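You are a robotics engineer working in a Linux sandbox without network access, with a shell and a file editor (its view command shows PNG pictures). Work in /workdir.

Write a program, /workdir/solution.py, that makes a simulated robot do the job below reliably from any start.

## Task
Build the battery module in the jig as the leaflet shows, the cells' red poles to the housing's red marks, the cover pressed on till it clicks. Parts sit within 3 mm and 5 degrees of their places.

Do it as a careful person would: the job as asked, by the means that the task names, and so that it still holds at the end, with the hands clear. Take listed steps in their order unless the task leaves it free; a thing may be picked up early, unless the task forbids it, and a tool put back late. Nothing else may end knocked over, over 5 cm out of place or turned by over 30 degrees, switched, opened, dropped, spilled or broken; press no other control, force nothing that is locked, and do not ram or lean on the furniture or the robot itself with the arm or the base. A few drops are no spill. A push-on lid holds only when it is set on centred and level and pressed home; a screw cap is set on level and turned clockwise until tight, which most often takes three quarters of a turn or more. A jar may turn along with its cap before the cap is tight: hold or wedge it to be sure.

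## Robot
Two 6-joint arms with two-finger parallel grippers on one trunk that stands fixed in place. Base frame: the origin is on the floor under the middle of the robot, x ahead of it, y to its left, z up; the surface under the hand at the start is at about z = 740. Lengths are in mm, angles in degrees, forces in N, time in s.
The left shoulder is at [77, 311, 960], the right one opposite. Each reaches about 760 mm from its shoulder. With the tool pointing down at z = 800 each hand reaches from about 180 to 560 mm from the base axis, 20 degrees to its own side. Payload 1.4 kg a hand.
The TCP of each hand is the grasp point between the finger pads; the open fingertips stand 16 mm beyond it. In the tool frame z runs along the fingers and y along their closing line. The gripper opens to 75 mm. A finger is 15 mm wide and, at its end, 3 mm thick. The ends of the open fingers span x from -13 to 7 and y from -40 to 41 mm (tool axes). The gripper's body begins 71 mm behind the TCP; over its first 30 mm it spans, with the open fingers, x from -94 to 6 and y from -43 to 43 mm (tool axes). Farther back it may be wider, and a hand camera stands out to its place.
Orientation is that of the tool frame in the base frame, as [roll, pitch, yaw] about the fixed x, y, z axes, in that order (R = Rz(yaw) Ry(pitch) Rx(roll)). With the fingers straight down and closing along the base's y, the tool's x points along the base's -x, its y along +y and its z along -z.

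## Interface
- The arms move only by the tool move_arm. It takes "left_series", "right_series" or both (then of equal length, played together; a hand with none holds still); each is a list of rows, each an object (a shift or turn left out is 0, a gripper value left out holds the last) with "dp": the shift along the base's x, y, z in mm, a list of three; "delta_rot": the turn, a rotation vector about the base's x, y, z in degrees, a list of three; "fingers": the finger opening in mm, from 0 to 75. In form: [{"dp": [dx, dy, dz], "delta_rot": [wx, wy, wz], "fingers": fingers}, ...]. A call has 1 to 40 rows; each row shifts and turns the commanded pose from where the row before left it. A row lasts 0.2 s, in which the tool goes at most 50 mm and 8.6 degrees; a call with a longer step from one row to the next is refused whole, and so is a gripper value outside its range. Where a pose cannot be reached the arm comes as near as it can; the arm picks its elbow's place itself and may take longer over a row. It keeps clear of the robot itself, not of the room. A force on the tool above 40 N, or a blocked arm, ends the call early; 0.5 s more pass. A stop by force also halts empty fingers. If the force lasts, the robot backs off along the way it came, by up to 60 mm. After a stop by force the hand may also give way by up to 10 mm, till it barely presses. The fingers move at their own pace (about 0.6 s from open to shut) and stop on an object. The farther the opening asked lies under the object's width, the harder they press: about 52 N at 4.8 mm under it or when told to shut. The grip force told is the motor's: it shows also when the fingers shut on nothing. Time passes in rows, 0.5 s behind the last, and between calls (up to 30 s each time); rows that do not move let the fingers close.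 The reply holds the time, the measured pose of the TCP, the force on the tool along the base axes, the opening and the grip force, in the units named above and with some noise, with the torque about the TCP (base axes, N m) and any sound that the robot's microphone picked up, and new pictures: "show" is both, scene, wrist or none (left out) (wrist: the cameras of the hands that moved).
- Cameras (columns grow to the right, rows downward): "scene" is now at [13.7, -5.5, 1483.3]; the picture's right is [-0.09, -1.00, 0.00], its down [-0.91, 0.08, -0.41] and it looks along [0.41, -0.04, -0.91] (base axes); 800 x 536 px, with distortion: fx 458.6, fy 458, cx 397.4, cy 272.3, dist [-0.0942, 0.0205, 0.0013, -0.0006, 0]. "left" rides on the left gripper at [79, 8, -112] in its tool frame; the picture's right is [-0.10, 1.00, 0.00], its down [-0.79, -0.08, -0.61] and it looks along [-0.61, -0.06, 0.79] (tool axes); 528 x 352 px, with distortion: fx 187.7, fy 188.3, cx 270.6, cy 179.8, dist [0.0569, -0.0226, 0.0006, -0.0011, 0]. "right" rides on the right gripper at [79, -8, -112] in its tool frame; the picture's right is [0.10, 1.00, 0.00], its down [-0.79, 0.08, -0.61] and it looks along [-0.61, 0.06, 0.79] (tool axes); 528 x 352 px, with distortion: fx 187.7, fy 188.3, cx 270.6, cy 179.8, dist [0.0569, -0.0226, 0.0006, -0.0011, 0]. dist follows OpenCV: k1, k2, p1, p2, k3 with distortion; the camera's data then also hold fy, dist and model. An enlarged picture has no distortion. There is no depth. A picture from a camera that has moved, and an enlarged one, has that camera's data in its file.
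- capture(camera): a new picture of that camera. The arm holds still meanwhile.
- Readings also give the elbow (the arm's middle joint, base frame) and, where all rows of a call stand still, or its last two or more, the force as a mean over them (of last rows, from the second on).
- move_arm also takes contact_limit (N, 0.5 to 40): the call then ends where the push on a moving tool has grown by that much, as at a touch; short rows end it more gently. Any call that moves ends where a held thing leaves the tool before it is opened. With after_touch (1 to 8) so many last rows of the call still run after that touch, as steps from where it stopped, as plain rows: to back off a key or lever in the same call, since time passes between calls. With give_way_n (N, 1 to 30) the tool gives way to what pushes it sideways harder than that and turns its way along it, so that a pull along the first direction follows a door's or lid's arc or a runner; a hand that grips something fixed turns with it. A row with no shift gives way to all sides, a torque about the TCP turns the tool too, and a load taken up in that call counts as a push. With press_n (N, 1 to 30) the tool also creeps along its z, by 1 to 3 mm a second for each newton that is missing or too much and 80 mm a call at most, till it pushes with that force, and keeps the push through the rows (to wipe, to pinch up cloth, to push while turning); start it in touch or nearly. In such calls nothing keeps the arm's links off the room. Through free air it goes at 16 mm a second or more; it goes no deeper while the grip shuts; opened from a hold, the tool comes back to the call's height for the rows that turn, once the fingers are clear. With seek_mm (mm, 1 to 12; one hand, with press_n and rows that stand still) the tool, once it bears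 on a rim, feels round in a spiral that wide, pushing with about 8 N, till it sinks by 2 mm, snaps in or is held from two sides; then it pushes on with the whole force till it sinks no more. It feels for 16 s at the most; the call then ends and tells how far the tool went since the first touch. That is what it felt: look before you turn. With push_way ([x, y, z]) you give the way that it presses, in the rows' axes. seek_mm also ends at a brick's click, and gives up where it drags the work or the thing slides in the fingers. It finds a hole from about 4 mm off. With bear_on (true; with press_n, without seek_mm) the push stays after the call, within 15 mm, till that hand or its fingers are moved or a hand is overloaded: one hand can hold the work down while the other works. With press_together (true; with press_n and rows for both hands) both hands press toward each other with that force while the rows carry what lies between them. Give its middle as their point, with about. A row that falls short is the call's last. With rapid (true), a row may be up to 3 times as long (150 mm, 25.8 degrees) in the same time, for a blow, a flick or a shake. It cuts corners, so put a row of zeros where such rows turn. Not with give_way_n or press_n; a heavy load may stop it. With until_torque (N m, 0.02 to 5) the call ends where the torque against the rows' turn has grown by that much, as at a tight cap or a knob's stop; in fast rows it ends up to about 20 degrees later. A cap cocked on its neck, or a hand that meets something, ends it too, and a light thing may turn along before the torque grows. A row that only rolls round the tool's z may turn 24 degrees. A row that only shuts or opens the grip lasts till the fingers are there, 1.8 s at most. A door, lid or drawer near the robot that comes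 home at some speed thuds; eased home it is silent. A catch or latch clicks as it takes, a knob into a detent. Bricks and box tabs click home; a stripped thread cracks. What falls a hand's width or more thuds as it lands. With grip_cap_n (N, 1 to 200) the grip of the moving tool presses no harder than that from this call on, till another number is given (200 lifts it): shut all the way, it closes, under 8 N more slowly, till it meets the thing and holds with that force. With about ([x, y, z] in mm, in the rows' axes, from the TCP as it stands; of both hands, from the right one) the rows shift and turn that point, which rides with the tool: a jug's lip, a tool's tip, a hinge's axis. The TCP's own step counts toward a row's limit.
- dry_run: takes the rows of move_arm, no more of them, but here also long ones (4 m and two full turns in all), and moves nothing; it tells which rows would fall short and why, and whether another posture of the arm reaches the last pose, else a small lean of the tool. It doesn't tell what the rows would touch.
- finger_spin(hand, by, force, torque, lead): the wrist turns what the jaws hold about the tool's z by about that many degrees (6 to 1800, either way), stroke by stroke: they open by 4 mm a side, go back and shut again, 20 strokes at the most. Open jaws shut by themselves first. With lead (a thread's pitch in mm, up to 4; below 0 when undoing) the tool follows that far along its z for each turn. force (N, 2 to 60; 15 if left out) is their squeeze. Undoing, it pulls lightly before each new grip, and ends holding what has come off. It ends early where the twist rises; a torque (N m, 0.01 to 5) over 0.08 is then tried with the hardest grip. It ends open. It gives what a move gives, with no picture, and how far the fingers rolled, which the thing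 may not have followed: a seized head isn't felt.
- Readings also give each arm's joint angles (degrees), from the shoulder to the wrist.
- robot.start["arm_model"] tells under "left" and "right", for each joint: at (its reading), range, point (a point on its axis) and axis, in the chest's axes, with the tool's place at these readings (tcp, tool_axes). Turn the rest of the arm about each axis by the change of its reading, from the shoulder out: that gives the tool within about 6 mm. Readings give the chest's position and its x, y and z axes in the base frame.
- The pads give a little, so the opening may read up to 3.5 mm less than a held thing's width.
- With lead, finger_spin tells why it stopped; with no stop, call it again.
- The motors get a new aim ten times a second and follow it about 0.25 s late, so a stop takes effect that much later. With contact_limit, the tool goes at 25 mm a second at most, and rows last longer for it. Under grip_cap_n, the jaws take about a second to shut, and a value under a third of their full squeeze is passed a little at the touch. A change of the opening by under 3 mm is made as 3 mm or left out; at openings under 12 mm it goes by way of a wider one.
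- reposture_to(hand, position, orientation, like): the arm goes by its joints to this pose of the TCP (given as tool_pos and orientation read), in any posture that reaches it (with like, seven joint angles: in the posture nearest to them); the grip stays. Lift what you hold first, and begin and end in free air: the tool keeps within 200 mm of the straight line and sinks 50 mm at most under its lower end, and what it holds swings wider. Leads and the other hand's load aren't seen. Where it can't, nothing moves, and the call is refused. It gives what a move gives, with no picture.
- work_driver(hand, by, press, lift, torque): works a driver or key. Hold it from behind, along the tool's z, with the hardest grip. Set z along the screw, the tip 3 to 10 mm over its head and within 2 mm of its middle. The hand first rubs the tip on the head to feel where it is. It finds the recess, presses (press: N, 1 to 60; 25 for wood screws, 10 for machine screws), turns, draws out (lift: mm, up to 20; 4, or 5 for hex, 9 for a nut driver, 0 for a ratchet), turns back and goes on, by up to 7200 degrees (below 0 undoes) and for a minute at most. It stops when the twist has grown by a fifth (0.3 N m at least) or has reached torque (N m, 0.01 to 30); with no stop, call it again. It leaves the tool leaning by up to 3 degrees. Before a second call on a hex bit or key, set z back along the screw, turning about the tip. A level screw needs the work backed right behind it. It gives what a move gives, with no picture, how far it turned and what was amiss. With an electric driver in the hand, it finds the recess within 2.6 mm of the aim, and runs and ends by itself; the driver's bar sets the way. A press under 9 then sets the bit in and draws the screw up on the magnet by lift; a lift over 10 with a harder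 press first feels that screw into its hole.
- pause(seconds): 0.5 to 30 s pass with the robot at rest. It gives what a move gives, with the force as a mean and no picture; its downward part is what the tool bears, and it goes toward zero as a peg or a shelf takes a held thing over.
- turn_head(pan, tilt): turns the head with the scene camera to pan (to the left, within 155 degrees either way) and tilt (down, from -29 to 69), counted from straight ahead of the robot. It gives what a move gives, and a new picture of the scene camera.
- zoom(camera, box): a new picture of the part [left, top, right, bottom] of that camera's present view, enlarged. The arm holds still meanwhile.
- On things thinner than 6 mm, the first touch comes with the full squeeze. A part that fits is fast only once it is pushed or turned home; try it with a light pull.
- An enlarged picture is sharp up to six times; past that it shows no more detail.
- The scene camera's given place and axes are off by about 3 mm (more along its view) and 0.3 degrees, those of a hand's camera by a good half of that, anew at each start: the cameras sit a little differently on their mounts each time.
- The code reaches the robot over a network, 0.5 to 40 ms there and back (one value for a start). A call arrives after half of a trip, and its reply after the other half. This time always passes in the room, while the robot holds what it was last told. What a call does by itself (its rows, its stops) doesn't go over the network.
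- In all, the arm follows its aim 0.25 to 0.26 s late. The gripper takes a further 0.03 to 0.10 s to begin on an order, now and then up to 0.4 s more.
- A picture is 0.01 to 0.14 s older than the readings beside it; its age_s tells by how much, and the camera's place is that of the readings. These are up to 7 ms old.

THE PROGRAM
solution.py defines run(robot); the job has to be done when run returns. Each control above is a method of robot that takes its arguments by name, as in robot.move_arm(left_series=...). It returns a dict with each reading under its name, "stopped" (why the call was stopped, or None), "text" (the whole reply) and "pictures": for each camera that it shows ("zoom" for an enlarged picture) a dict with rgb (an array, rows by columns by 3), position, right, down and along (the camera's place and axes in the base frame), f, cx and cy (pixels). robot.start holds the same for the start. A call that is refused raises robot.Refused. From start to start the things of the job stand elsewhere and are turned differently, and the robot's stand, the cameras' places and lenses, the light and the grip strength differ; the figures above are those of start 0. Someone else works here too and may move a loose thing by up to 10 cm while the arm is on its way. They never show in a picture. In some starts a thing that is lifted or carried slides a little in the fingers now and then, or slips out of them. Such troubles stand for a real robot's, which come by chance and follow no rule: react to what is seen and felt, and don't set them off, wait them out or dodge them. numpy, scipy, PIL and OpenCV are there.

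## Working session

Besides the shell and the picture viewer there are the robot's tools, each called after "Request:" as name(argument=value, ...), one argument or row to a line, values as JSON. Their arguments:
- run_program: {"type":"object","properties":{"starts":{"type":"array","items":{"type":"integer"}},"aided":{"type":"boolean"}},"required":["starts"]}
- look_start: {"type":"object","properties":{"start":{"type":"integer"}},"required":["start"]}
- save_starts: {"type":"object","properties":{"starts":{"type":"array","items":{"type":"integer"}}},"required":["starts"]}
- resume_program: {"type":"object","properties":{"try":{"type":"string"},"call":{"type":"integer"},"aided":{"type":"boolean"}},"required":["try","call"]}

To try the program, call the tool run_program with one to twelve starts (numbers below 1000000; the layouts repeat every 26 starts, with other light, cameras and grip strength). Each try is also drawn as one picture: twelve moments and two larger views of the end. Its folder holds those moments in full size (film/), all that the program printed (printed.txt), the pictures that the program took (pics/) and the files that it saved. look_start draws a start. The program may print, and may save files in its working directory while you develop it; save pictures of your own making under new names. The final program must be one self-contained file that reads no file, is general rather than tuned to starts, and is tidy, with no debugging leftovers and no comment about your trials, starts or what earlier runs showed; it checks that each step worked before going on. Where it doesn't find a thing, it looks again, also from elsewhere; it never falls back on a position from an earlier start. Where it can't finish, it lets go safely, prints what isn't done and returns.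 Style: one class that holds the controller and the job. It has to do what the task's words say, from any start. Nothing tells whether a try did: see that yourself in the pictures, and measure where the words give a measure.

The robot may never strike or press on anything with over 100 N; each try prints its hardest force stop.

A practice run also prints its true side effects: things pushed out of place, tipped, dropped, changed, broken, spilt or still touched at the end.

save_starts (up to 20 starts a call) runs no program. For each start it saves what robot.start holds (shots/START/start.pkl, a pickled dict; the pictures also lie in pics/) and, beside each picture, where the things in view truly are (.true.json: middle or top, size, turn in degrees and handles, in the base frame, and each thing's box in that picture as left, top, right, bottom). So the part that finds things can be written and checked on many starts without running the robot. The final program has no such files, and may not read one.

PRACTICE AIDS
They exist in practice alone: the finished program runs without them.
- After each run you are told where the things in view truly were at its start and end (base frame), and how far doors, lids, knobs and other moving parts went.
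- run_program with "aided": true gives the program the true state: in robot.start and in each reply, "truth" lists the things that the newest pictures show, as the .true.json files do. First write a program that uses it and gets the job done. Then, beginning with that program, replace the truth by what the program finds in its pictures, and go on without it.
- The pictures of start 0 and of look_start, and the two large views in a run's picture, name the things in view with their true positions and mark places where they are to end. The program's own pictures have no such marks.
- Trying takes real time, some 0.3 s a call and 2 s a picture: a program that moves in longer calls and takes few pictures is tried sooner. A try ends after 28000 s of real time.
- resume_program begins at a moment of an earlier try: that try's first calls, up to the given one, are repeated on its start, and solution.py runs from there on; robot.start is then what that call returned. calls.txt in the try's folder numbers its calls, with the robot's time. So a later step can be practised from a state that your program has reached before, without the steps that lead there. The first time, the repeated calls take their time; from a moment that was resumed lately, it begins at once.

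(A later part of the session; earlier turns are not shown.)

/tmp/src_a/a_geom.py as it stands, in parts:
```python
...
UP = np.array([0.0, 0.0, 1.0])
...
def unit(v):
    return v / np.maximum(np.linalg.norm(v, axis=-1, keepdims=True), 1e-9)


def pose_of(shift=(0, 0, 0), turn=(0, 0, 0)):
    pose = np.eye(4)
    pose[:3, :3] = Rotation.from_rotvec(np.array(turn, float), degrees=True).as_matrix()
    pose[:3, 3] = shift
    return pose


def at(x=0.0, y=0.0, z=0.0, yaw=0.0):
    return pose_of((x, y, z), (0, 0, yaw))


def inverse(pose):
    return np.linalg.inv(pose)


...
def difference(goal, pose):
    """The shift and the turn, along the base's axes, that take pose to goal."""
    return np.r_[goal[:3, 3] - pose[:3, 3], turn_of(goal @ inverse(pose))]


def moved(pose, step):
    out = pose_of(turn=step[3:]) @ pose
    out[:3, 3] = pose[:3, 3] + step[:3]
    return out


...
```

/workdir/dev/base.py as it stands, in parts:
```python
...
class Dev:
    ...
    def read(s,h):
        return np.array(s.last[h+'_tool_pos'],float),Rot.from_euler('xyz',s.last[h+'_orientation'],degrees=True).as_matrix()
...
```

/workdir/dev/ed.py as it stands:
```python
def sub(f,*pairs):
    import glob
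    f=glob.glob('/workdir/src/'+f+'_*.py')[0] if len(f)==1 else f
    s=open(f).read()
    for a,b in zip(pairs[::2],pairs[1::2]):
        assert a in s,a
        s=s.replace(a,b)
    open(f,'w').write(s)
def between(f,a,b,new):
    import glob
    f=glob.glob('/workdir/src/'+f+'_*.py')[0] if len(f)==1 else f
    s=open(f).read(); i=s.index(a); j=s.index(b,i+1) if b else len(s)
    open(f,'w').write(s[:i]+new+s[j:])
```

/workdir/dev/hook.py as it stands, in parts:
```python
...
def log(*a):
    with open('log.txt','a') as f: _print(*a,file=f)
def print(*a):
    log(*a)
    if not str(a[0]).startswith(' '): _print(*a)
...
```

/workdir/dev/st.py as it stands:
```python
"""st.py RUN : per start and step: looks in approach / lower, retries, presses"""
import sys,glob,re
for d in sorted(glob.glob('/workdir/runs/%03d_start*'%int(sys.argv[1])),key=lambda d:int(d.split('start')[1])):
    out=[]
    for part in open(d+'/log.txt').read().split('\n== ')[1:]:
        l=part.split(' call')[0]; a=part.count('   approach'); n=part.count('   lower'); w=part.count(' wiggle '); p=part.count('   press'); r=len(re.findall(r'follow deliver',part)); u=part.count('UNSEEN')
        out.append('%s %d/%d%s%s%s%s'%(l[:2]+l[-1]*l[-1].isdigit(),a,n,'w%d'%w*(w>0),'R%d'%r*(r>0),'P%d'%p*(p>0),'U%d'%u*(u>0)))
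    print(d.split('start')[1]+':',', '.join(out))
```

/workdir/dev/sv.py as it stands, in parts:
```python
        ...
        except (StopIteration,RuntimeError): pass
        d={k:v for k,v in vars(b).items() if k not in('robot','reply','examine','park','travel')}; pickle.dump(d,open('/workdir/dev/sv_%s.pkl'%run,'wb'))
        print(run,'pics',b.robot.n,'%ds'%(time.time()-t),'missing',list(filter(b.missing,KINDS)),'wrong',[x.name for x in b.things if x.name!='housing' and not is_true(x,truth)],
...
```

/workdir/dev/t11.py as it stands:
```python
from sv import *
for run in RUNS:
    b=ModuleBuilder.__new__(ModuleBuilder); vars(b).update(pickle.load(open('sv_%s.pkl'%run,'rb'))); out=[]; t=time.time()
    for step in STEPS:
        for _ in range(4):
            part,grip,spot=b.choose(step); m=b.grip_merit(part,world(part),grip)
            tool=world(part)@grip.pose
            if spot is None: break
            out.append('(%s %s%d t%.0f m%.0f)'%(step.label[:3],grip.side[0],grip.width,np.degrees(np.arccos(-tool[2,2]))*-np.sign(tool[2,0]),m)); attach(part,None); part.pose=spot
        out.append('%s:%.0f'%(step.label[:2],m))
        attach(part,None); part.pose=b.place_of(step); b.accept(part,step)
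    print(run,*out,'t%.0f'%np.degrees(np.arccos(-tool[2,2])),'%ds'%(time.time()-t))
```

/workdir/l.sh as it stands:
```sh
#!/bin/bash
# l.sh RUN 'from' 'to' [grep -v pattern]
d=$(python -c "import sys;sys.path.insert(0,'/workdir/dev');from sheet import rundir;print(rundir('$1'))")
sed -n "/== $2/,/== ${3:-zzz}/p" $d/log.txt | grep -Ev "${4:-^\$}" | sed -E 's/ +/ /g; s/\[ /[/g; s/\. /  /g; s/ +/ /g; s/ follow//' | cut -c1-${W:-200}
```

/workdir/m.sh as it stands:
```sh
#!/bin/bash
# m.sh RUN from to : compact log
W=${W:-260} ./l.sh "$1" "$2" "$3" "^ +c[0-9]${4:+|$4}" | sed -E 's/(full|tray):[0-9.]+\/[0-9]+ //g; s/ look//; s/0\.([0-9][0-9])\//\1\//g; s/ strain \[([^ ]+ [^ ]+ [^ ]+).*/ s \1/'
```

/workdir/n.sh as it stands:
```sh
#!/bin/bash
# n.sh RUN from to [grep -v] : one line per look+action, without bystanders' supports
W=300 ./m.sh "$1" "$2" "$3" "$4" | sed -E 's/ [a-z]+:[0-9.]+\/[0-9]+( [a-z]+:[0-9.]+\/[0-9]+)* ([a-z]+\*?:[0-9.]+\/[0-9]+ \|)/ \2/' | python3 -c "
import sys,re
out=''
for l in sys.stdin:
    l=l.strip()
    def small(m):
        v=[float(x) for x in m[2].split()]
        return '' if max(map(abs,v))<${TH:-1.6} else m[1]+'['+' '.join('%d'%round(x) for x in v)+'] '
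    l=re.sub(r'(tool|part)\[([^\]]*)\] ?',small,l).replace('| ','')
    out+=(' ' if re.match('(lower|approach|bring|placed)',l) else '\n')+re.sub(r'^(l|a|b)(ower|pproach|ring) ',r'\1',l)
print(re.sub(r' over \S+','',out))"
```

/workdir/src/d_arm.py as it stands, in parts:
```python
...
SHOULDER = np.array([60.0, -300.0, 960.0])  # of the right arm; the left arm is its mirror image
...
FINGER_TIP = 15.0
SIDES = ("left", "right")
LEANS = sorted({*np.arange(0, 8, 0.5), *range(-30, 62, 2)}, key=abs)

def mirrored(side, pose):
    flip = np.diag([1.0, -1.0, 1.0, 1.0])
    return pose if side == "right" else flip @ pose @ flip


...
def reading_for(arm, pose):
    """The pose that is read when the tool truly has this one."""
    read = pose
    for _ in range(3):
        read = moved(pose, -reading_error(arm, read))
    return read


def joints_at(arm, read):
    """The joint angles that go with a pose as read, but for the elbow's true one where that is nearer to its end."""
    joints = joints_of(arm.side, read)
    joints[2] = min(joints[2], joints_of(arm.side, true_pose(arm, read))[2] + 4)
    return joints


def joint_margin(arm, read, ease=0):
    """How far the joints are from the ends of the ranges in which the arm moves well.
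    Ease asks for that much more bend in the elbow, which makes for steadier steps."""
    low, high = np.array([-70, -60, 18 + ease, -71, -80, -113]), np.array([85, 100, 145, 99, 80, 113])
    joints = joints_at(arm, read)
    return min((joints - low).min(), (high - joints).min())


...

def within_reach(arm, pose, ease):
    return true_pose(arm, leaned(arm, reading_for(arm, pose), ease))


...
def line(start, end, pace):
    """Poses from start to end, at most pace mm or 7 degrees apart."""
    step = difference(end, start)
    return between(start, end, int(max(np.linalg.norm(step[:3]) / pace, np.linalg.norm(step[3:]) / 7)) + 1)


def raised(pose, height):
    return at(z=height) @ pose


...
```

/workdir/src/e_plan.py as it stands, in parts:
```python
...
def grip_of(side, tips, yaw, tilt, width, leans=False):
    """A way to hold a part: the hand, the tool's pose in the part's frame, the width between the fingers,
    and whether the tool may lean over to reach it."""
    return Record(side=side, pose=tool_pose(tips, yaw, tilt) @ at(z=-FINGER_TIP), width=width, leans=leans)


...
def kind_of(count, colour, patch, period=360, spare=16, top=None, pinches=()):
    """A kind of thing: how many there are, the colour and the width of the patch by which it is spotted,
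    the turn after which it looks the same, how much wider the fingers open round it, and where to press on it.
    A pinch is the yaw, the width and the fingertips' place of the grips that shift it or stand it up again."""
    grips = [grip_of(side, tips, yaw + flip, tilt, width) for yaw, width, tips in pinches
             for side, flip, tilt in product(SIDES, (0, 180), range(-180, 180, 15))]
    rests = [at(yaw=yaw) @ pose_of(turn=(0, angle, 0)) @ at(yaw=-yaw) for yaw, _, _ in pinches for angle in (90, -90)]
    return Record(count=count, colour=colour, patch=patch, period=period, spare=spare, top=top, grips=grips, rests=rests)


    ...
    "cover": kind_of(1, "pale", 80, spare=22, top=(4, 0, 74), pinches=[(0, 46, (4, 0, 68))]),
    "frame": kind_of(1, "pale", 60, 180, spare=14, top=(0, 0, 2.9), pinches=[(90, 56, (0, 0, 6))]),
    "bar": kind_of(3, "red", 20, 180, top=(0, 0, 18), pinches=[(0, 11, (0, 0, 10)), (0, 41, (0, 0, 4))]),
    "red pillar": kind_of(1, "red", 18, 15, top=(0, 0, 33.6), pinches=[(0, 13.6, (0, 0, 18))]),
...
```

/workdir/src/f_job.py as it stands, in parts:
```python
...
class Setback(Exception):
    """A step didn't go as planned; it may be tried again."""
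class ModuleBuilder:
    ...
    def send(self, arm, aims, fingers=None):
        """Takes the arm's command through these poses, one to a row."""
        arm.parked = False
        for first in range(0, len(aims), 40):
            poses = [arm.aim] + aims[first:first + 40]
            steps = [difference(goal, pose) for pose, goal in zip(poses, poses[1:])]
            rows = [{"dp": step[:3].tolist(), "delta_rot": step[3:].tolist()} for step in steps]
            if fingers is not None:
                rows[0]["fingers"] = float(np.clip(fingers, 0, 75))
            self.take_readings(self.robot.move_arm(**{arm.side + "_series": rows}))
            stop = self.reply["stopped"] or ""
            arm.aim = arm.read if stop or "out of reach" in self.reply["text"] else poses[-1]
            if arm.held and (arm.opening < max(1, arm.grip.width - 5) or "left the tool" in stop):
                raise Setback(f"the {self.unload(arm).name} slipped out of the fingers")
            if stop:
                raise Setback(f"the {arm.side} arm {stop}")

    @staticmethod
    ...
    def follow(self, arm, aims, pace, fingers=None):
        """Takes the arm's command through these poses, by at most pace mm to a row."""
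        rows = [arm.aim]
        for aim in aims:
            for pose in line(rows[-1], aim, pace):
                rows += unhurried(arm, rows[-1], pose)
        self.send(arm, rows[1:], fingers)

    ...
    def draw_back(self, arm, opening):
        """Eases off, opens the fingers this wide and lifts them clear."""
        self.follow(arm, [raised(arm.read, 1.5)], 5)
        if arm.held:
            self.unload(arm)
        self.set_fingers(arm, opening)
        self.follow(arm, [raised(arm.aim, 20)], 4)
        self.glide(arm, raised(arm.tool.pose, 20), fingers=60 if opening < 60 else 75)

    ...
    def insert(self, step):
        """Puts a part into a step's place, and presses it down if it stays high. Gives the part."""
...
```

```bash
cd /workdir && W=330 ./l.sh 29_4 'frame' 'zzz' | cut -c1-330 | head -40; grep -n "" runs/029_start9/printed.txt | head -30
```

```text
== frame call 944 t 1241
 #310 choose [658.8 -211.3 739.7 0.1 0 33.5] right merit -4.8 q [6.9 85.5 0 101.3 13.4 -117.4] 0.9s
 c945 travel l 31 [253.1 475.4 921.8] F [-2.5 -4.3 -2.4] w 74.6 0.0 
 c946 travel r 39 [635.9 -233.6 837.4] F [2.4 -0.7 -4.7] w 17.3 0.1 stopped in row 39 (right hand): the arm was blocked (hand on something outside); the commanded pose is now the measured one stops so far: 1 stopped in row 39 (right hand): the arm was blocked (hand on something outside); the commanded pose is now the measured on
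frame: the right arm stopped in row 39 (right hand): the arm was blocked (hand on something outside); the commanded pose is now the measured one
 c947 draw_back r 1 [636.3 -233.5 833.7] F [1.7 -0.3 -6 ] w 17.3 0.0 stops so far: 1
 c948 set_fingers draw_back r 2 [636.3 -233.4 833.7] F [2 0.1 -5.5] w 23.5 0.2 stops so far: 1
 c949 draw_back r 6 [636.3 -233.4 833.7] F [1.8 0.4 -5 ] w 23.5 0.0 right hand out of reach, approached as far as the arm can: row 1 (row 1: joint 4 at its end (1 is at the shoulder); short by 4.0 mm and 0.0 degrees) stops so far: 1
 c950 glide r 3 [636.2 -233 839.9] F [1.5 0.5 -0.8] w 60.2 0.0 right hand out of reach, approached as far as the arm can: row 1 (row 1: joint 4 at its end (1 is at the shoulder); short by 8.0 mm and 1.0 degrees) stops so far: 1
 c951 travel r 32 [635.7 -232.3 846.6] F [-0.8 0.2 3.2] w 74.6 0.1 right hand out of reach, approached as far as the arm can: row 1 (row 1: joint 4 at its end (1 is at the shoulder); short by 20.0 mm and 3.0 degrees) stops so far: 1
 examine bar scene [768 -168.] bar:0.24/90 0.01 [775 -168 758.5 -130.3 110.8 -0.8] 1.7s
 examine red pillar scene [768 -168.] red:0.35/50 0.12 [772.8 -169.1 773.7 173.6 -32.8 -0.2] 1.1s
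 examine black pillar scene [480 17.] blac:0.42/8 0.20 [463.6 13.1 788.7 -23.8 165.1 -0.9] 1.1s
 examine black pillar scene [539 18.] blac:0.61/14 0.17 [521.2 13.3 788.7 -148.8 85 -15.6] 1.2s
 examine black pillar scene [670 -352.] blac:0.17/8 0.13 [677.4 -353.8 773.7 173.7 46.2 -0.6] 0.6s
 examine black pillar scene [484 -197.] blac:0.30/29 0.09 [490.9 -199.4 781.9 134.1 112.8 -4.7] 1.0s
 examine black pillar scene [479 19.] blac:0.27/7 0.12 [464 13.1 788.8 152 87.8 19.6] 0.8s
 examine black pillar scene [541 17.] blac:0.68/15 0.23 [520.5 13.3 788.6 173.2 38.3 23 ] 1.2s
 examine board scene [868 -348.] boar:0.27/52 0.15 [920.5 -351.9 752.5 70.4 62.7 -83.7] 1.9s
 examine board scene [838 -340.] boar:0.24/55 0.18 [898.1 -360.8 748.1 -65.6 80.8 51.8] 1.5s
 examine black pillar scene [347 553.] blac:0.46/24 0.42 [320 545.3 747.4 -25.5 88.4 29.4] 1.3s
 c981 travel l 19 [508.1 219.8 916.9] F [-8.8 2.3 -1.9] w 74.6 0.0 stops so far: 1
 #311 d20 full:0.68/94 hous:0.74/69 full:0.96/141 | tool[-2.1 -3 -0.9 -0.4 -0.7 0.2] 
 examine board left [786 61.] boar:0.65/36 0.33 [793 105.7 748.7 51.3 50.2 -76.8] 1.8s
 examine board left [823 58.] boar:0.61/19 0.36 [925.2 21.7 751 -85.8 -78 -84.8] 1.7s
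 examine board left [822 32.] boar:0.56/12 0.39 [862.7 -35.1 749.2 -60.8 88.9 39.7] 1.4s
 examine board left [864 56.] boar:0.62/20 0.40 [961.6 10.6 751.7 -57.6 86.4 58 ] 1.6s
 examine board left [864 28.] boar:0.47/15 0.34 [969.1 22.3 749.2 49.7 -68.7 57.1] 1.3s
 examine board left [890 70.] boar:0.70/16 0.39 [929.8 20 750.1 -84.8 -72.8 -82.1] 1.5s
 examine board left [772 44.] boar:0.37/26 0.18 [777.2 91.2 748.6 56.2 -83.2 52.6] 1.3s
 examine board left [787 84.] boar:0.74/35 0.35 [810.8 105.9 747.8 52.4 48.8 -71.6] 1.4s
 examine board left [823 83.] boar:0.55/16 0.35 [934.8 72.3 753.3 -10.9 170.1 6.1] 1.1s
 examine board left [845 -2.] boar:0.60/6 0.28 [904.6 -65.9 747.8 -43.1 86.8 36.3] 1.0s
 examine board left [754 85.] boar:0.57/10 0.18 [820 77.7 749.5 94.2 63.3 -68.5] 1.0s
 examine board left [754 30.] boar:0.68/37 0.09 [746.3 12.1 748.2 124.2 0.3 128.6] 1.1s
 examine board left [801 14.] boar:0.58/8 0.39 [878.6 -42.7 746.9 -54.6 92.9 46.9] 1.1s
 examine board left [898 93.] boar:0.62/12 0.41 [934.4 72.5 753.6 -14.5 170.8 8.4] 1.4s
 examine board left [847 97.] boar:0.63/15 0.44 [931.9 73.3 754.9 -13 174.8 6.3] 1.6s
 examine board left [741 70.] boar:0.50/20 0.19 [784.6 89.9 749.8 88.7 62.2 -76.1] 1.3s
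 examine board left [753 87.] boar:0.62/36 0.30 [803.3 107.3 750.1 52.8 46.3 -67.8] 1.6s
1:frame: the right hand met something
2:frame: the right arm stopped in row 3 (right hand): the arm was blocked (hand on something outside); the commanded pose is now the measured one
3:MISSING cover bar red pillar black pillar
4:board: no board is in sight and within reach
5:board: no board is in sight and within reach
6:board: no board is in sight and within reach
7:board: no board is in sight and within reach
8:board: no board is in sight and within reach
9:board: no board is in sight and within reach
10:Not done: board, bar 1, bar 3, bar 2, red pillar, black pillar, cover
```

```bash
cd /workdir && cat > /tmp/e1.py <<'EOF'
import sys; sys.path.insert(0,'/workdir/dev')
from ed import *
between('d','def joint_margin(','def within_reach','''def joint_margins(arm, read, ease=0):
    """How far each joint is from the ends of the range in which the arm moves well.
    Ease asks for that much more bend in the elbow, which makes for steadier steps."""
    low, high = np.array([-70, -60, 18 + ease, -71, -80, -113]), np.array([85, 100, 145, 99, 80, 113])
    joints = joints_at(arm, read)
    return np.minimum(joints - low, high - joints)


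def reach_margin(arm, pose):
    return joint_margins(arm, reading_for(arm, pose)).min()


def leaned(arm, read, ease=0):
    """A pose as read, leaned about the fingertips or the held part's foot as little as the arm needs to reach it."""
    out = unit((read[:3, 3] - mirrored(arm.side, at(*SHOULDER))[:3, 3]) * (1, 1, 0))
    pivot = at(*arm.held.pose[:3, 3]) if arm.held else at(z=FINGER_TIP)
    least, best = np.inf, read
    for angle in LEANS:
        if LEAN_COST * abs(angle) > least:
            break
        option = moved(read @ pivot, np.r_[0, 0, 0, angle * np.cross(out, UP)]) @ inverse(pivot)
        cost = LEAN_COST * abs(angle) - np.minimum(joint_margins(arm, option, ease), 0)[1:4].sum()
        if cost < least:
            least, best = cost, option
    return best


''')
sub('d','LEANS = sorted({*np.arange(0, 8, 0.5), *range(-30, 62, 2)}, key=abs)','LEANS, LEAN_COST = sorted({*np.arange(0, 8, 0.5), *range(-30, 62, 2)}, key=abs), 0.15')
sub('e','''    grips = [grip_of(side, tips, yaw + flip, tilt, width) for yaw, width, tips in pinches
''','''    grips = [grip_of(side, tips, yaw + flip, tilt, width, width < 5) for yaw, width, tips in pinches
''','''    rests = [at(yaw=yaw) @ pose_of(turn=(0, angle, 0)) @ at(yaw=-yaw) for yaw, _, _ in pinches for angle in (90, -90)]
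''','''    rests = [at(yaw=yaw) @ pose_of(turn=(0, angle, 0)) @ at(yaw=-yaw)
             for yaw in {pinch[0] for pinch in pinches} for angle in (90, -90)]
''','''spare=14, top=(0, 0, 2.9), pinches=[(90, 56, (0, 0, 6))]),''','''spare=14, top=(0, 0, 2.9),
                     pinches=[(90, 56, (0, 0, 6)), (90, 3, (-26.5, 0, 5)), (90, 3, (26.5, 0, 5))]),''')
sub('f','''            arm.aim = arm.read if stop or "out of reach" in self.reply["text"] else poses[-1]
''','''            short = "out of reach" in self.reply["text"]
            arm.aim = arm.read if stop or short else poses[-1]
''','''            if stop:
                raise Setback(f"the {arm.side} arm {stop}")
''','''            if stop or (short and np.abs(difference(aims[-1], arm.read)).max() > 15):
                raise Setback(f"the {arm.side} arm {stop or 'fell short'}")
''','''        self.follow(arm, [raised(arm.read, 1.5)], 5)
        if arm.held:''','''        self.follow(arm, [arm.read], 5)
        if arm.held:''')
EOF
python /tmp/e1.py && grep -n "joint_margin\b" -r src dev/*.py | head; cd dev && time python t11.py
```

```text
22_0 ce:14 (cel l22 t15 m15) ce:14 (cel l54 t-0 m14) ce:14 (cel l22 t15 m15) ce:15 se:14 se:14 se:14 fr:10 bo:15 ba:15 ba:15 ba:15 re:14 bl:15 co:14 t50 1s
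22_2 (cel l22 t15 m15) ce:14 (cel l22 t15 m15) ce:14 (cel l54 t-0 m14) ce:14 (cel l54 t15 m15) ce:15 se:14 se:14 se:14 fr:10 bo:15 ba:15 ba:15 ba:15 re:14 bl:15 co:14 t50 2s
23_1 ce:14 (cel l22 t15 m15) ce:14 (cel l54 t15 m15) ce:14 (cel l22 t15 m15) ce:15 se:14 se:14 se:14 (fra r3 t-0 m12) fr:15 bo:15 ba:15 ba:15 ba:15 re:14 bl:15 co:12 t65 3s
23_3 ce:14 (cel l22 t15 m15) ce:14 (cel l54 t15 m15) ce:14 (cel l22 t15 m15) ce:15 se:14 se:14 se:14 fr:11 bo:15 ba:15 ba:15 ba:15 re:14 bl:15 co:14 t40 1s
23_4 ce:14 (cel l22 t15 m15) ce:14 (cel l54 t15 m15) ce:14 (cel l22 t15 m15) ce:15 se:14 se:14 se:14 (fra r3 t-0 m15) fr:15 bo:15 ba:15 ba:15 ba:15 re:15 bl:15 co:14 t40 3s
23_5 (cel l22 t0 m14) ce:14 (cel l22 t15 m15) ce:14 (cel l54 t15 m15) ce:14 (cel l22 t15 m15) ce:15 se:14 se:14 se:14 fr:11 bo:15 ba:15 ba:15 ba:15 re:15 bl:15 co:15 t35 2s
23_6 ce:12 (cel l22 t15 m15) ce:14 (cel l54 t15 m15) ce:14 (cel l54 t15 m15) ce:15 se:14 se:14 se:14 fr:10 bo:13 ba:15 ba:15 ba:15 re:14 bl:15 co:14 t50 1s
23_7 ce:14 (cel l22 t15 m15) ce:14 (cel l54 t15 m15) ce:14 (cel l22 t15 m15) ce:15 se:14 se:14 se:14 fr:11 bo:15 ba:15 ba:15 ba:15 re:14 bl:15 co:15 t35 1s
23_8 ce:14 (cel l22 t15 m15) ce:14 (cel l54 t15 m15) ce:14 (cel l22 t15 m15) ce:15 se:14 se:14 se:14 fr:12 bo:15 ba:15 ba:15 ba:15 re:14 bl:15 co:14 t50 1s
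23_9 ce:14 (cel l22 t15 m15) ce:14 (cel l54 t15 m15) ce:14 (cel l54 t15 m15) ce:15 se:14 se:14 se:14 (fra r3 t-0 m13) fr:15 bo:15 ba:15 ba:15 ba:15 re:14 bl:15 co:14 t35 3s
23_10 (cel l22 t15 m15) ce:14 (cel l22 t15 m15) ce:14 (cel l54 t15 m15) ce:14 (cel l22 t15 m15) ce:15 se:14 se:14 se:14 fr:12 bo:15 ba:15 ba:15 ba:15 re:15 bl:15 co:12 t65 2s
23_11 ce:14 (cel l22 t15 m15) ce:14 (cel l54 t15 m15) ce:14 (cel l22 t15 m15) ce:15 se:14 se:14 se:14 fr:12 bo:15 ba:15 ba:15 ba:14 re:14 bl:15 co:15 t35 1s
real	0m26.786s
user	0m26.779s
sys	0m0.048s
```

```bash
cd /workdir && for s in 3 5 6 7 8 11; do python dev/st.py 29_$s; done
```

```text
(no output)
```

```bash
cd /workdir && cat dev/st.py; python dev/st.py 29
```

```text
"""st.py RUN : per start and step: looks in approach / lower, retries, presses"""
import sys,glob,re
for d in sorted(glob.glob('/workdir/runs/%03d_start*'%int(sys.argv[1])),key=lambda d:int(d.split('start')[1])):
    out=[]
    for part in open(d+'/log.txt').read().split('\n== ')[1:]:
        l=part.split(' call')[0]; a=part.count('   approach'); n=part.count('   lower'); w=part.count(' wiggle '); p=part.count('   press'); r=len(re.findall(r'follow deliver',part)); u=part.count('UNSEEN')
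        out.append('%s %d/%d%s%s%s%s'%(l[:2]+l[-1]*l[-1].isdigit(),a,n,'w%d'%w*(w>0),'R%d'%r*(r>0),'P%d'%p*(p>0),'U%d'%u*(u>0)))
    print(d.split('start')[1]+':',', '.join(out))
3: ce1 6/20, ce4 10/25, ce2 9/26, ce3 9/25, se1 4/20, se2 4/46w1R1, se3 4/63w4R1, fr 7/30, bo 5/15, ba1 4/17, ba3 4/15, ba2 4/15, re 4/17, bl 4/14, co 4/24P9U2
4: ce1 5/28, ce4 8/33, ce2 8/28, ce3 9/26U2, se1 8/20, se2 6/36, se3 4/41w1R1, fr 0/0
5: ce1 14/26, ce4 8/29, ce2 8/27, ce3 12/24, se1 5/40w1, se2 4/21, se3 4/33w1R1, fr 4/16, bo 4/15, ba1 5/12, ba3 5/15, ba2 6/17, re 4/16, bl 5/17, co 4/26P6U2
6: ce1 5/21, ce4 10/27, ce2 8/26, ce3 8/27, se1 4/40w2R1, se2 4/19, se3 4/18, fr 5/14, bo 4/15, ba1 4/13, ba3 7/17, ba2 7/15, re 4/16, bl 5/14, co 4/27P8U2
7: ce1 5/19, ce4 14/28, ce2 11/32, ce3 8/30, se1 5/61w5R2, se2 4/19, se3 4/23, fr 7/25w1R1, bo 4/16, ba1 5/19, ba3 4/16, ba2 4/16, re 4/17, bl 5/14, co 4/23P11U2
8: ce1 7/18, ce4 9/31, ce2 8/26, ce3 8/27, se1 6/19, se2 4/20, se3 4/18, fr 13/45P5, bo 4/16, ba1 5/20, ba3 4/16, ba2 4/18, re 4/17, bl 4/15, co 4/26P6U2
9: ce1 6/18, ce4 8/23, ce2 9/28, ce3 10/24, se1 5/34, se2 4/45w2R2, se3 4/51w1R1, fr 9/15, bo 0/0
11: ce1 5/19, ce4 9/27, ce2 12/31, ce3 11/25, se1 4/40w2, se2 5/25, se3 5/32, fr 11/46P18, bo 6/15, ba1 4/17, ba3 5/17, ba2 5/16, re 4/20, bl 5/14, co 4/28P8U2
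```

```bash
cd /workdir && W=300 ./l.sh 29_3 'separator 3' 'frame' | grep -E "lower \[|wiggle|deliver" | grep -v "nudge" | sed -E 's/over \S+ //; s/ lower //; s/strain //; s/\[(-?[0-9.]+), (-?[0-9.]+), (-?[0-9.]+)\]/F \1 \2 \3/' | cut -c1-110
```

```text
[0.6 -3.4 -74.6 -1.1 -1.2 0.4] [0 0 0 0 0 -0.] F 6.7 -7.2 0.1
[-0.5 -1 -69.2 -0.5 -0.5 0.5] [0.4 -0.1 -0 0.1 0.1 -0.1] F 8.1 -8.6 0.8
[-0.5 -0.4 -65.8 -0.3 0 0.3] [0.2 0 -0.2 0 -0.1 -0.1] F 8.8 -8.5 -0.4
[-1.8 1.6 -67.5 -0.1 0.5 0 ] [1.3 -1.4 3 -0.3 -0.5 -0 ] F -2.3 5.1 -2.1
[1.5 -2.2 -61.1 -0.5 0.2 -0.1] [0 0.8 -0.8 0.3 0.1 0.1] F 7.6 -8.1 -0.6
[-2.1 1.5 -66.7 0.1 1.1 0 ] [1.4 -0.3 4.1 -0.4 -0.6 0.1] F -6.3 7.9 -1.2
[-0 -0.5 -62.5 -0.4 0.7 -0.1] [1 -0 0.7 -0.1 -0.3 0.1] F 5.4 -5.5 -0.2
[0.2 -0.5 -62.2 -0.3 0.7 -0.1] [1 0.2 1.7 -0 -0.2 0.2] F 2.5 -3.3 0.1
[0.9 -1.2 -60.8 -0.3 0.6 -0.2] [0.1 1.1 1.5 0.1 -0.1 0.2] F 4.5 -6.1 0.5
[0.8 -1 -60.4 -0.3 0.7 -0.2] [-0.6 1.6 2 0 -0.1 0.1] F -0.1 0.5 0.5
[0 0 -61.1 0.9 0.8 -0.5] [-0.9 1.3 3.9 -0.1 -0.2 0.2] F -7.9 8.0 -1.1
[-0.8 1.9 -59.8 0.2 0.9 -0.3] [-0.4 -0.1 3.9 -0.6 -0.3 0.3] F -6.7 8.9 -0.6
[-0.3 1.6 -59 0 0.8 -0.2] [0.5 -0.1 4.1 -0.6 -0.7 0.5] F 1.5 -1.7 0.2
[-1.4 2.7 -60.5 0.2 1 -0.3] [2.2 -1.8 6.2 -0.8 -1.3 0.6] F 0.6 -2.3 1.9
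[-0.9 -1.3 -58.9 0.9 0.6 -0.7] [3.5 -1.3 4.3 -0.7 -1.5 1 ] F 6.4 -7.4 2.8
 c841 wigglel 36 [499.7 -87.3 893.6] F [3.4 -1.8 1.8] w 2.7 49.5 
[-0.7 1.1 -60.2 0.2 0.1 -0 ] [2.7 -3.3 5.8 -1.2 -1.1 0.4] F 3.4 -1.8 1.8
[2.6 -1.8 -55 -0.3 -0.5 -0.1] [1.6 -1.7 1 -0.7 -0.6 0.5] F 7.0 -7.8 -0.4
[-0.6 1.2 -59.4 0.5 -0.1 -0.6] [2.2 -2.1 5.5 -1.2 -1 0.6] F -7.0 7.1 -1.4
[1.5 -1 -55.5 0 -0.5 -0.5] [1.2 -1.9 1.7 -0.8 -0.7 0.9] F 5.7 -5.4 0.0
[1.3 -0.5 -56.3 -0.1 -0.5 -0.3] [0.8 -1 3.9 -0.8 -0.7 1.1] F -3.1 2.6 1.4
[-1.3 1.7 -57.5 0.3 -0.3 -0.1] [1.9 -2.1 5.8 -0.9 -1 1.2] F -7.3 8.5 -1.1
[3.7 -2.9 -50.9 -1.5 -1.3 1.9] [0.4 -1 -0.5 -0.3 -0.2 1.3] F 6.7 -9.1 -0.3
[2.2 -0.5 -51.9 0.3 -1 -0.1] [-1.5 -0.7 0.9 -0.2 -0.1 0.6] F 0.6 -0.5 0.1
[1.3 0.3 -50.5 0.5 -0.8 -0.1] [-1.8 -0.6 0.8 -0.4 0.2 0.7] F 4.8 -4.7 1.4
[0.5 0.9 -49.5 0.7 -0.6 -0 ] [-1.9 -0.8 2.5 -0.6 -0 0.7] F -1.4 0.9 -1.0
[-0.2 0.6 -47.8 0.9 -0.5 -0.1] [-1.5 -1.1 3.3 -0.7 -0 0.8] F 1.6 -3.2 1.5
[-0.7 0.3 -47.4 0.5 -0.5 0.2] [-0.9 -1.2 4 -0.9 -0.1 0.5] F -7.5 7.7 -0.5
[-0.1 -0.7 -44.7 0.4 -0.7 -0 ] [-1.1 -1.2 3 -0.7 0 0.4] F 2.3 -3.9 2.0
[-0.6 -0.4 -44.7 0.3 -0.7 -0.1] [-0.8 -1.4 4.7 -0.8 -0.1 0.4] F -0.2 -1.0 1.5
[0.1 -0.5 -44 -0.8 -0.7 0.6] [-0.8 -1.8 4.4 -0.8 -0.1 0.3] F 2.0 -2.2 2.0
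[-0.1 0 -43.7 -0.8 -0.8 0.8] [-0.9 -1.8 4.1 -0.8 -0.1 -0.1] F -7.4 8.7 -1.4
 c890 wigglel 36 [502.9 -86.7 877.1] F [-1.7 2.1 0.6] w 2.7 50.0 
[-3.1 1.3 -44.2 0.4 -0 -0.2] [1.4 -2.8 5.7 -1 -0.7 0.2] F -1.7 2.1 0.6
[1.6 -1.7 -37.9 -0.1 -0.4 0.1] [0.9 -2.1 -0.1 -0.7 -0.2 0.1] F 6.6 -8.3 -0.1
[0.3 -0.2 -40.6 0.2 0.1 0.3] [0.8 -1.8 3.5 -0.8 -0.4 0.2] F -3.6 5.3 0.2
[0.3 -0.3 -40.8 -0.1 0 0.1] [0.4 -1.9 4.7 -0.8 -0.4 0.2] F -2.6 3.4 -0.6
[0.2 -0.2 -41 -0 0.1 0.2] [0.3 -1.6 5 -0.8 -0.4 0.2] F -6.8 7.2 -0.1
[0.2 0.1 -41.2 0.1 0.1 0.2] [0.3 -1.4 5.1 -0.9 -0.4 0.2] F -5.9 6.9 0.1
 c909 wigglel 36 [502 -86.6 873.2] F [-3.9 4.1 -0.2] w 2.7 49.3 
[-1.6 1.5 -41.1 0.3 0.4 0.2] [1.9 -2.4 4.8 -0.9 -0.6 0.3] F -3.9 4.1 -0.2
[1.9 -1.6 -33.7 -0.3 -0.2 0.1] [0.6 -2 -0.7 -0.4 -0.2 0.2] F 7.0 -8.7 -1.1
[0.8 -0.4 -36.3 0 0 0.1] [0.3 -1.5 2 -0.7 -0.3 0.3] F -4.0 4.5 -1.2
[-0.3 1.1 -37 0.3 0.1 1 ] [0.9 -1.8 5.3 -0.8 -0.5 0.3] F -4.6 5.6 0.8
[-0.1 1.1 -36.8 0.3 0.2 1.1] [1.3 -2.8 5.1 -0.8 -0.4 -0.2] F 0.2 -1.3 1.8
[1.5 -0.7 -32.6 0.3 0 -0.2] [-0.6 -3.5 1.4 -0.8 -0.2 -0.3] F -2.6 2.5 -2.6
[-0.5 1 -35.1 0.7 0.4 0.7] [0.5 -3.4 5.1 -1 -0.6 -0 ] F -6.0 7.9 0.2
[-0.3 0.5 -34.2 0.4 0.4 0.5] [0.8 -4.3 4.6 -0.9 -0.5 -0.5] F 2.4 -3.1 1.0
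 c936 deliver l 8 [501.3 -86.4 876 ] F [2.2 -1.4 -1.7] w 2.7 50.0 
[-1.3 0.6 -42.9 0.6 0.8 0 ] [0 0 0 0 0 -0.] F 2.2 -1.4 -1.7
[-0.9 0.3 -42.5 0.6 0.8 -0.1] [1 0.9 2 0.1 -0.4 0.1] F 0.2 0.5 -0.6
[0 -0.2 -37.5 0.5 0.6 -0.2] [0.9 1.3 1.3 0.1 -0.3 0 ] F 4.6 -5.7 1.0
[-0.5 0.4 -36.1 0.9 0.8 -0.1] [0.7 0.8 4.1 -0 -0.4 0 ] F 1.0 -1.4 2.0
[-1.4 1.4 -35.8 0.7 0.8 0.3] [1.5 -0.2 5.1 -0.4 -0.8 0 ] F -7.0 8.7 -0.1
[-0.7 1.2 -36 0.6 0.4 0.2] [2.9 -1.6 6 -0.3 -1 0.1] F -7.2 8.7 -0.6
[0.3 0.2 -34.1 0.4 0.2 -0 ] [3.1 -1.4 5 -0.2 -0.7 0.2] F 2.8 -3.1 1.4
 c958 wigglel 36 [500.3 -85.4 865.6] F [-1 1.6 0.2] w 2.7 49.4 
[1.2 1.3 -33.5 1.3 -0.1 -0.3] [1.6 -2.7 5.2 -0.8 -0.3 0.1] F -1.0 1.6 0.2
[2.6 -0.1 -31.2 1 -0.3 -0.6] [0.1 -1.3 3.8 -1 -0.1 0.3] F 2.0 -2.3 1.3
[0 1.7 -31.9 0.6 -0.1 0.7] [1.1 -2.5 4.9 -1.2 -0.2 0.4] F -7.0 7.1 -0.4
[1.2 -0.4 -28 0.3 -0.5 0 ] [-0.2 -2.7 2.8 -1 0 -0 ] F 4.2 -5.2 1.0
[1.4 -0.3 -27.7 0.8 -0.2 -0.3] [-0.7 -3.1 4.4 -1 0 -0 ] F -5.7 5.5 1.1
[0.8 -0.2 -27.1 0.9 -0.2 -0.3] [-1 -2.8 5.1 -0.9 -0.1 0.1] F -0.7 0.1 2.9
[-0.9 0.9 -24.8 0.9 0 0.4] [-0.5 -3.6 3.8 -1.4 -0.2 0.3] F -7.8 7.9 -0.2
[-0.9 0.4 -23.4 0.3 -0.2 0.6] [-0.2 -4.2 4.8 -1.4 0.1 -0.1] F -6.8 6.8 0.7
[-0.9 -0.2 -22.4 0.2 -0.2 -0.2] [0.3 -4.3 4.8 -1.2 0.1 -0.4] F 1.3 -2.5 1.4
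[-0.7 -0.2 -21.2 0.2 -0.1 -0.1] [0.1 -4.7 4.7 -1.2 0.1 -0.5] F 2.1 -1.2 1.3
[-0.3 -0.5 -19 -0.1 -0.1 -0.5] [0.6 -4.3 4.1 -1.1 -0 -0.3] F 3.9 -6.4 2.7
```

```bash
cd /workdir && cat > dev/t30.py <<'EOF'
import sys,glob,re,numpy as np
import matplotlib; matplotlib.use('Agg')
EOF
python -c "import matplotlib" 2>&1; cat > dev/t30.py <<'EOF'
import sys,glob,re,numpy as np,cv2
from collections import defaultdict
D=defaultdict(list)
for d in sorted(glob.glob('/workdir/runs/%03d_start*'%int(sys.argv[1]))):
    for part in open(d+'/log.txt').read().split('\n== ')[1:]:
        l=part.split(' call')[0]
        for seg in part.split('   bring')[1:]:
            rows=[[float(x) for x in re.findall(r'-?\d+\.?\d*',r)] for r in seg.split('\n') if r.startswith('   lower')]
            if rows:
                a=np.array(rows); gate=-a[0,2]-a[0,6]
                D[('ferry' if gate<1 else l.split()[0])].append(a)
ims=[]
for k,v in D.items():
    im=np.full((330,400,3),255,np.uint8)
    for z in range(-10,25,5): cv2.line(im,(0,230-z*10),(400,230-z*10),(200,200,200)); cv2.putText(im,str(z),(0,230-z*10),0,.35,(0,0,0))
    for z in range(-2,13,2): cv2.line(im,(80+z*25,0),(80+z*25,330),(200,200,200)); cv2.putText(im,str(z),(80+z*25,325),0,.35,(0,0,0))
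    for a in v:
        f0=a[:3,15].mean()
        for i,r in enumerate(a):
            c=(0,0,255) if i==len(a)-1 else (0,160,0) if r[6]>2 else (255,0,0)
            cv2.circle(im,(int(80+r[9]*25),int(230-(r[15]-f0)*10)),2,c,-1)
    cv2.putText(im,k+' f0 %.1f+-%.1f'%(np.mean([a[:3,15].mean() for a in v]),np.std([a[:3,15].mean() for a in v])),(100,15),0,.5,(0,0,0)); ims.append(im)
while len(ims)%3: ims.append(ims[0]*0)
cv2.imwrite('/workdir/pics/a.png',np.vstack([np.hstack(ims[i:i+3]) for i in range(0,len(ims),3)]))
EOF
python dev/t30.py 29
```

```text
Traceback (most recent call last):
  File "<string>", line 1, in <module>
    import matplotlib
ModuleNotFoundError: No module named 'matplotlib'
```

View /workdir/pics/a.png

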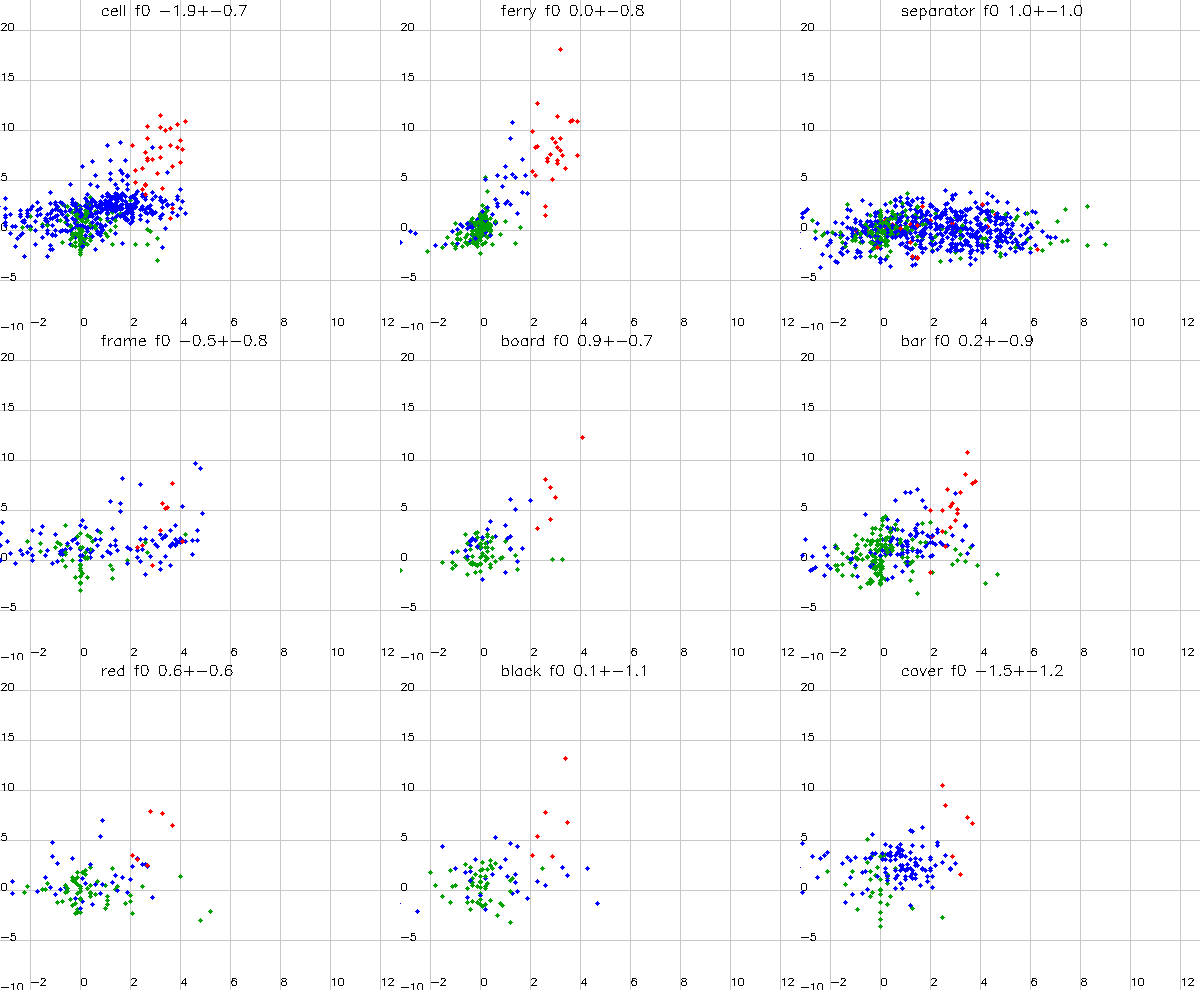

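```bash
cd /workdir && cat >> dev/t30.py <<'EOF'
for k,v in D.items():
    f=np.concatenate([a[(a[:,6]>2)|(k=='separator'),15] for a in v]); print(k,len(f),np.percentile(f,[1,10,50,90,97,99.5]).round(1))
EOF
python dev/t30.py 29; ./n.sh 29_3 'cover' 'zzz' | head -24 | cut -c1-250
```

```text
cell 139 [-4.1 -3.6 -2.2  0.1  0.6  1.1]
ferry 178 [-2.5 -1.4  0.2  1.5  2.9  6.5]
separator 784 [-2.1 -0.8  1.   2.6  3.1  3.7]
frame 50 [-2.8 -2.4  0.4  1.8  2.3  2.8]
board 58 [-0.7  0.1  1.8  2.8  3.   3.2]
bar 168 [-2.2 -1.3  0.8  2.4  2.8  3.3]
red 60 [-1.7 -1.1  0.6  1.8  2.1  2.3]
black 50 [-2.4 -2.2  0.8  1.9  2.1  2.8]
cover 32 [-5.  -3.9 -0.2  1.5  1.5  1.8]

== cover call 1510 t 2265
#497 choose [643.7 -425.9 739.5 0.1 0.1 18.1] right merit 13.8 q [-17.2 55.7 54 31.2 24.2 -26.6] 0.0s
#498 d14 cove:92/811 tool[5 -5 2 0 0 -1] part[8 -3 0 0 0 0] T[-4 1 -1 -0 0.] a[3.8 1.7 -46.5 1.3 -0.5 -0.1] [0 0 0.]
#499 d4 cove:91/379 T[-4 0 -1 -0 0.] a[-2 1.6 -15.6 0.8 0.1 0.3] [2.6 -2.5 0.6]
#500 d4 cove:91/390 T[-4 -0 -1 -0 0.] a[-1.3 -1.4 -5 0 0.3 0 ] [0.4 -0 -0.2]
#501 d4 cove:87/415 T[-4 -0 -1 -0 0.] a[-0.9 -1.7 -0.7 0 0.3 0 ] [0.3 0.4 0.1]
#502 d17 UNSEEN cove*:93/290 T[-3 0 0 -0 1.]
#503 d8 UNSEEN cove*:93/290 T[-3 0 0 -0 1.]
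#504 d12 cove*:90/573 tool[-3 1 1 0 0 0] T[-9 1 -1 0 1.] b[4.3 -6.2 2.5 -0.8 0 -1.4] [0 0 0.] l[4.4 -6.2 -90.5 -0.8 0 -1.4] s 0 0 0
#505 d3 cove*:86/666 T[-9 1 -1 0 0.] l[2.4 -1.6 -85.5 -0.2 -0.1 -0.3] s -0.4 -0.2 0
#506 d3 cove*:87/665 T[-8 1 -0 -0 1.] l[3.4 1.6 -79.3 0.1 -0.7 -0.2] s -1 -0.5 -0.4
#507 d3 cove*:87/643 T[-8 1 -0 -0 0.] l[1.5 1.5 -76.3 0.4 -0.4 0.2] s -0.6 -0.5 0.1
#508 d3 cove*:87/648 T[-8 1 -1 -1 0.] l[-0.1 0.6 -71.5 0.3 -0.5 0.4] s -0.1 -0.4 -0.5
#509 d3 cove*:87/628 T[-8 0 -0 -1 0.] l[-1.1 -0.2 -71.3 -0 -0.2 0.2] s 0.3 0.1 0.2
#510 d3 cove*:87/643 T[-8 0 -0 -1 0.] l[0 0.6 -68.2 0.1 -0.3 0.3] s 0.1 -0.2 -1
#511 d3 cove*:85/636 T[-8 0 -1 -1 0.] l[-0.2 0.7 -65 0.1 -0.3 0.3] s -0.7 -0.3 -1.5
#512 d3 cove*:88/607 tool[-2 -1 0 0 -1 0] T[-8 1 1 -1 1.] l[-0.4 0.1 -61.2 -0.1 0.4 0.1] s 0.3 0.3 0.8
#513 d3 cove*:85/612 T[-9 1 -1 -1 1.] l[-0.4 0.3 -56.7 -0 0 0.3] s -0.1 0.3 0.4
#514 d3 cove*:85/597 T[-9 1 -1 -1 1.] l[-0.5 0.4 -52.8 -0.1 0.1 0.4] s 0.2 -1.4 1
#515 d3 cove*:82/584 T[-9 0 -0 -1 1.] l[0.1 0.8 -48.9 -0 0.2 0.5] s -0.1 -1.2 0.6
#516 d3 cove*:84/542 T[-8 1 -1 -1 1.] l[-0.4 0.4 -44.3 -0.2 0.4 0.5] s 0.2 -2.2 0.8
#517 d3 cove*:85/540 T[-9 0 -0 -1 1.] l[0 0.6 -39.9 -0.1 0.3 0.5] s 0.3 -2.2 0.4
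#518 d3 cove*:81/576 T[-9 0 -2 -0 1.] l[-1.1 0.7 -34.6 0.1 0.4 0 ] s 0.5 -1.6 0.8
```

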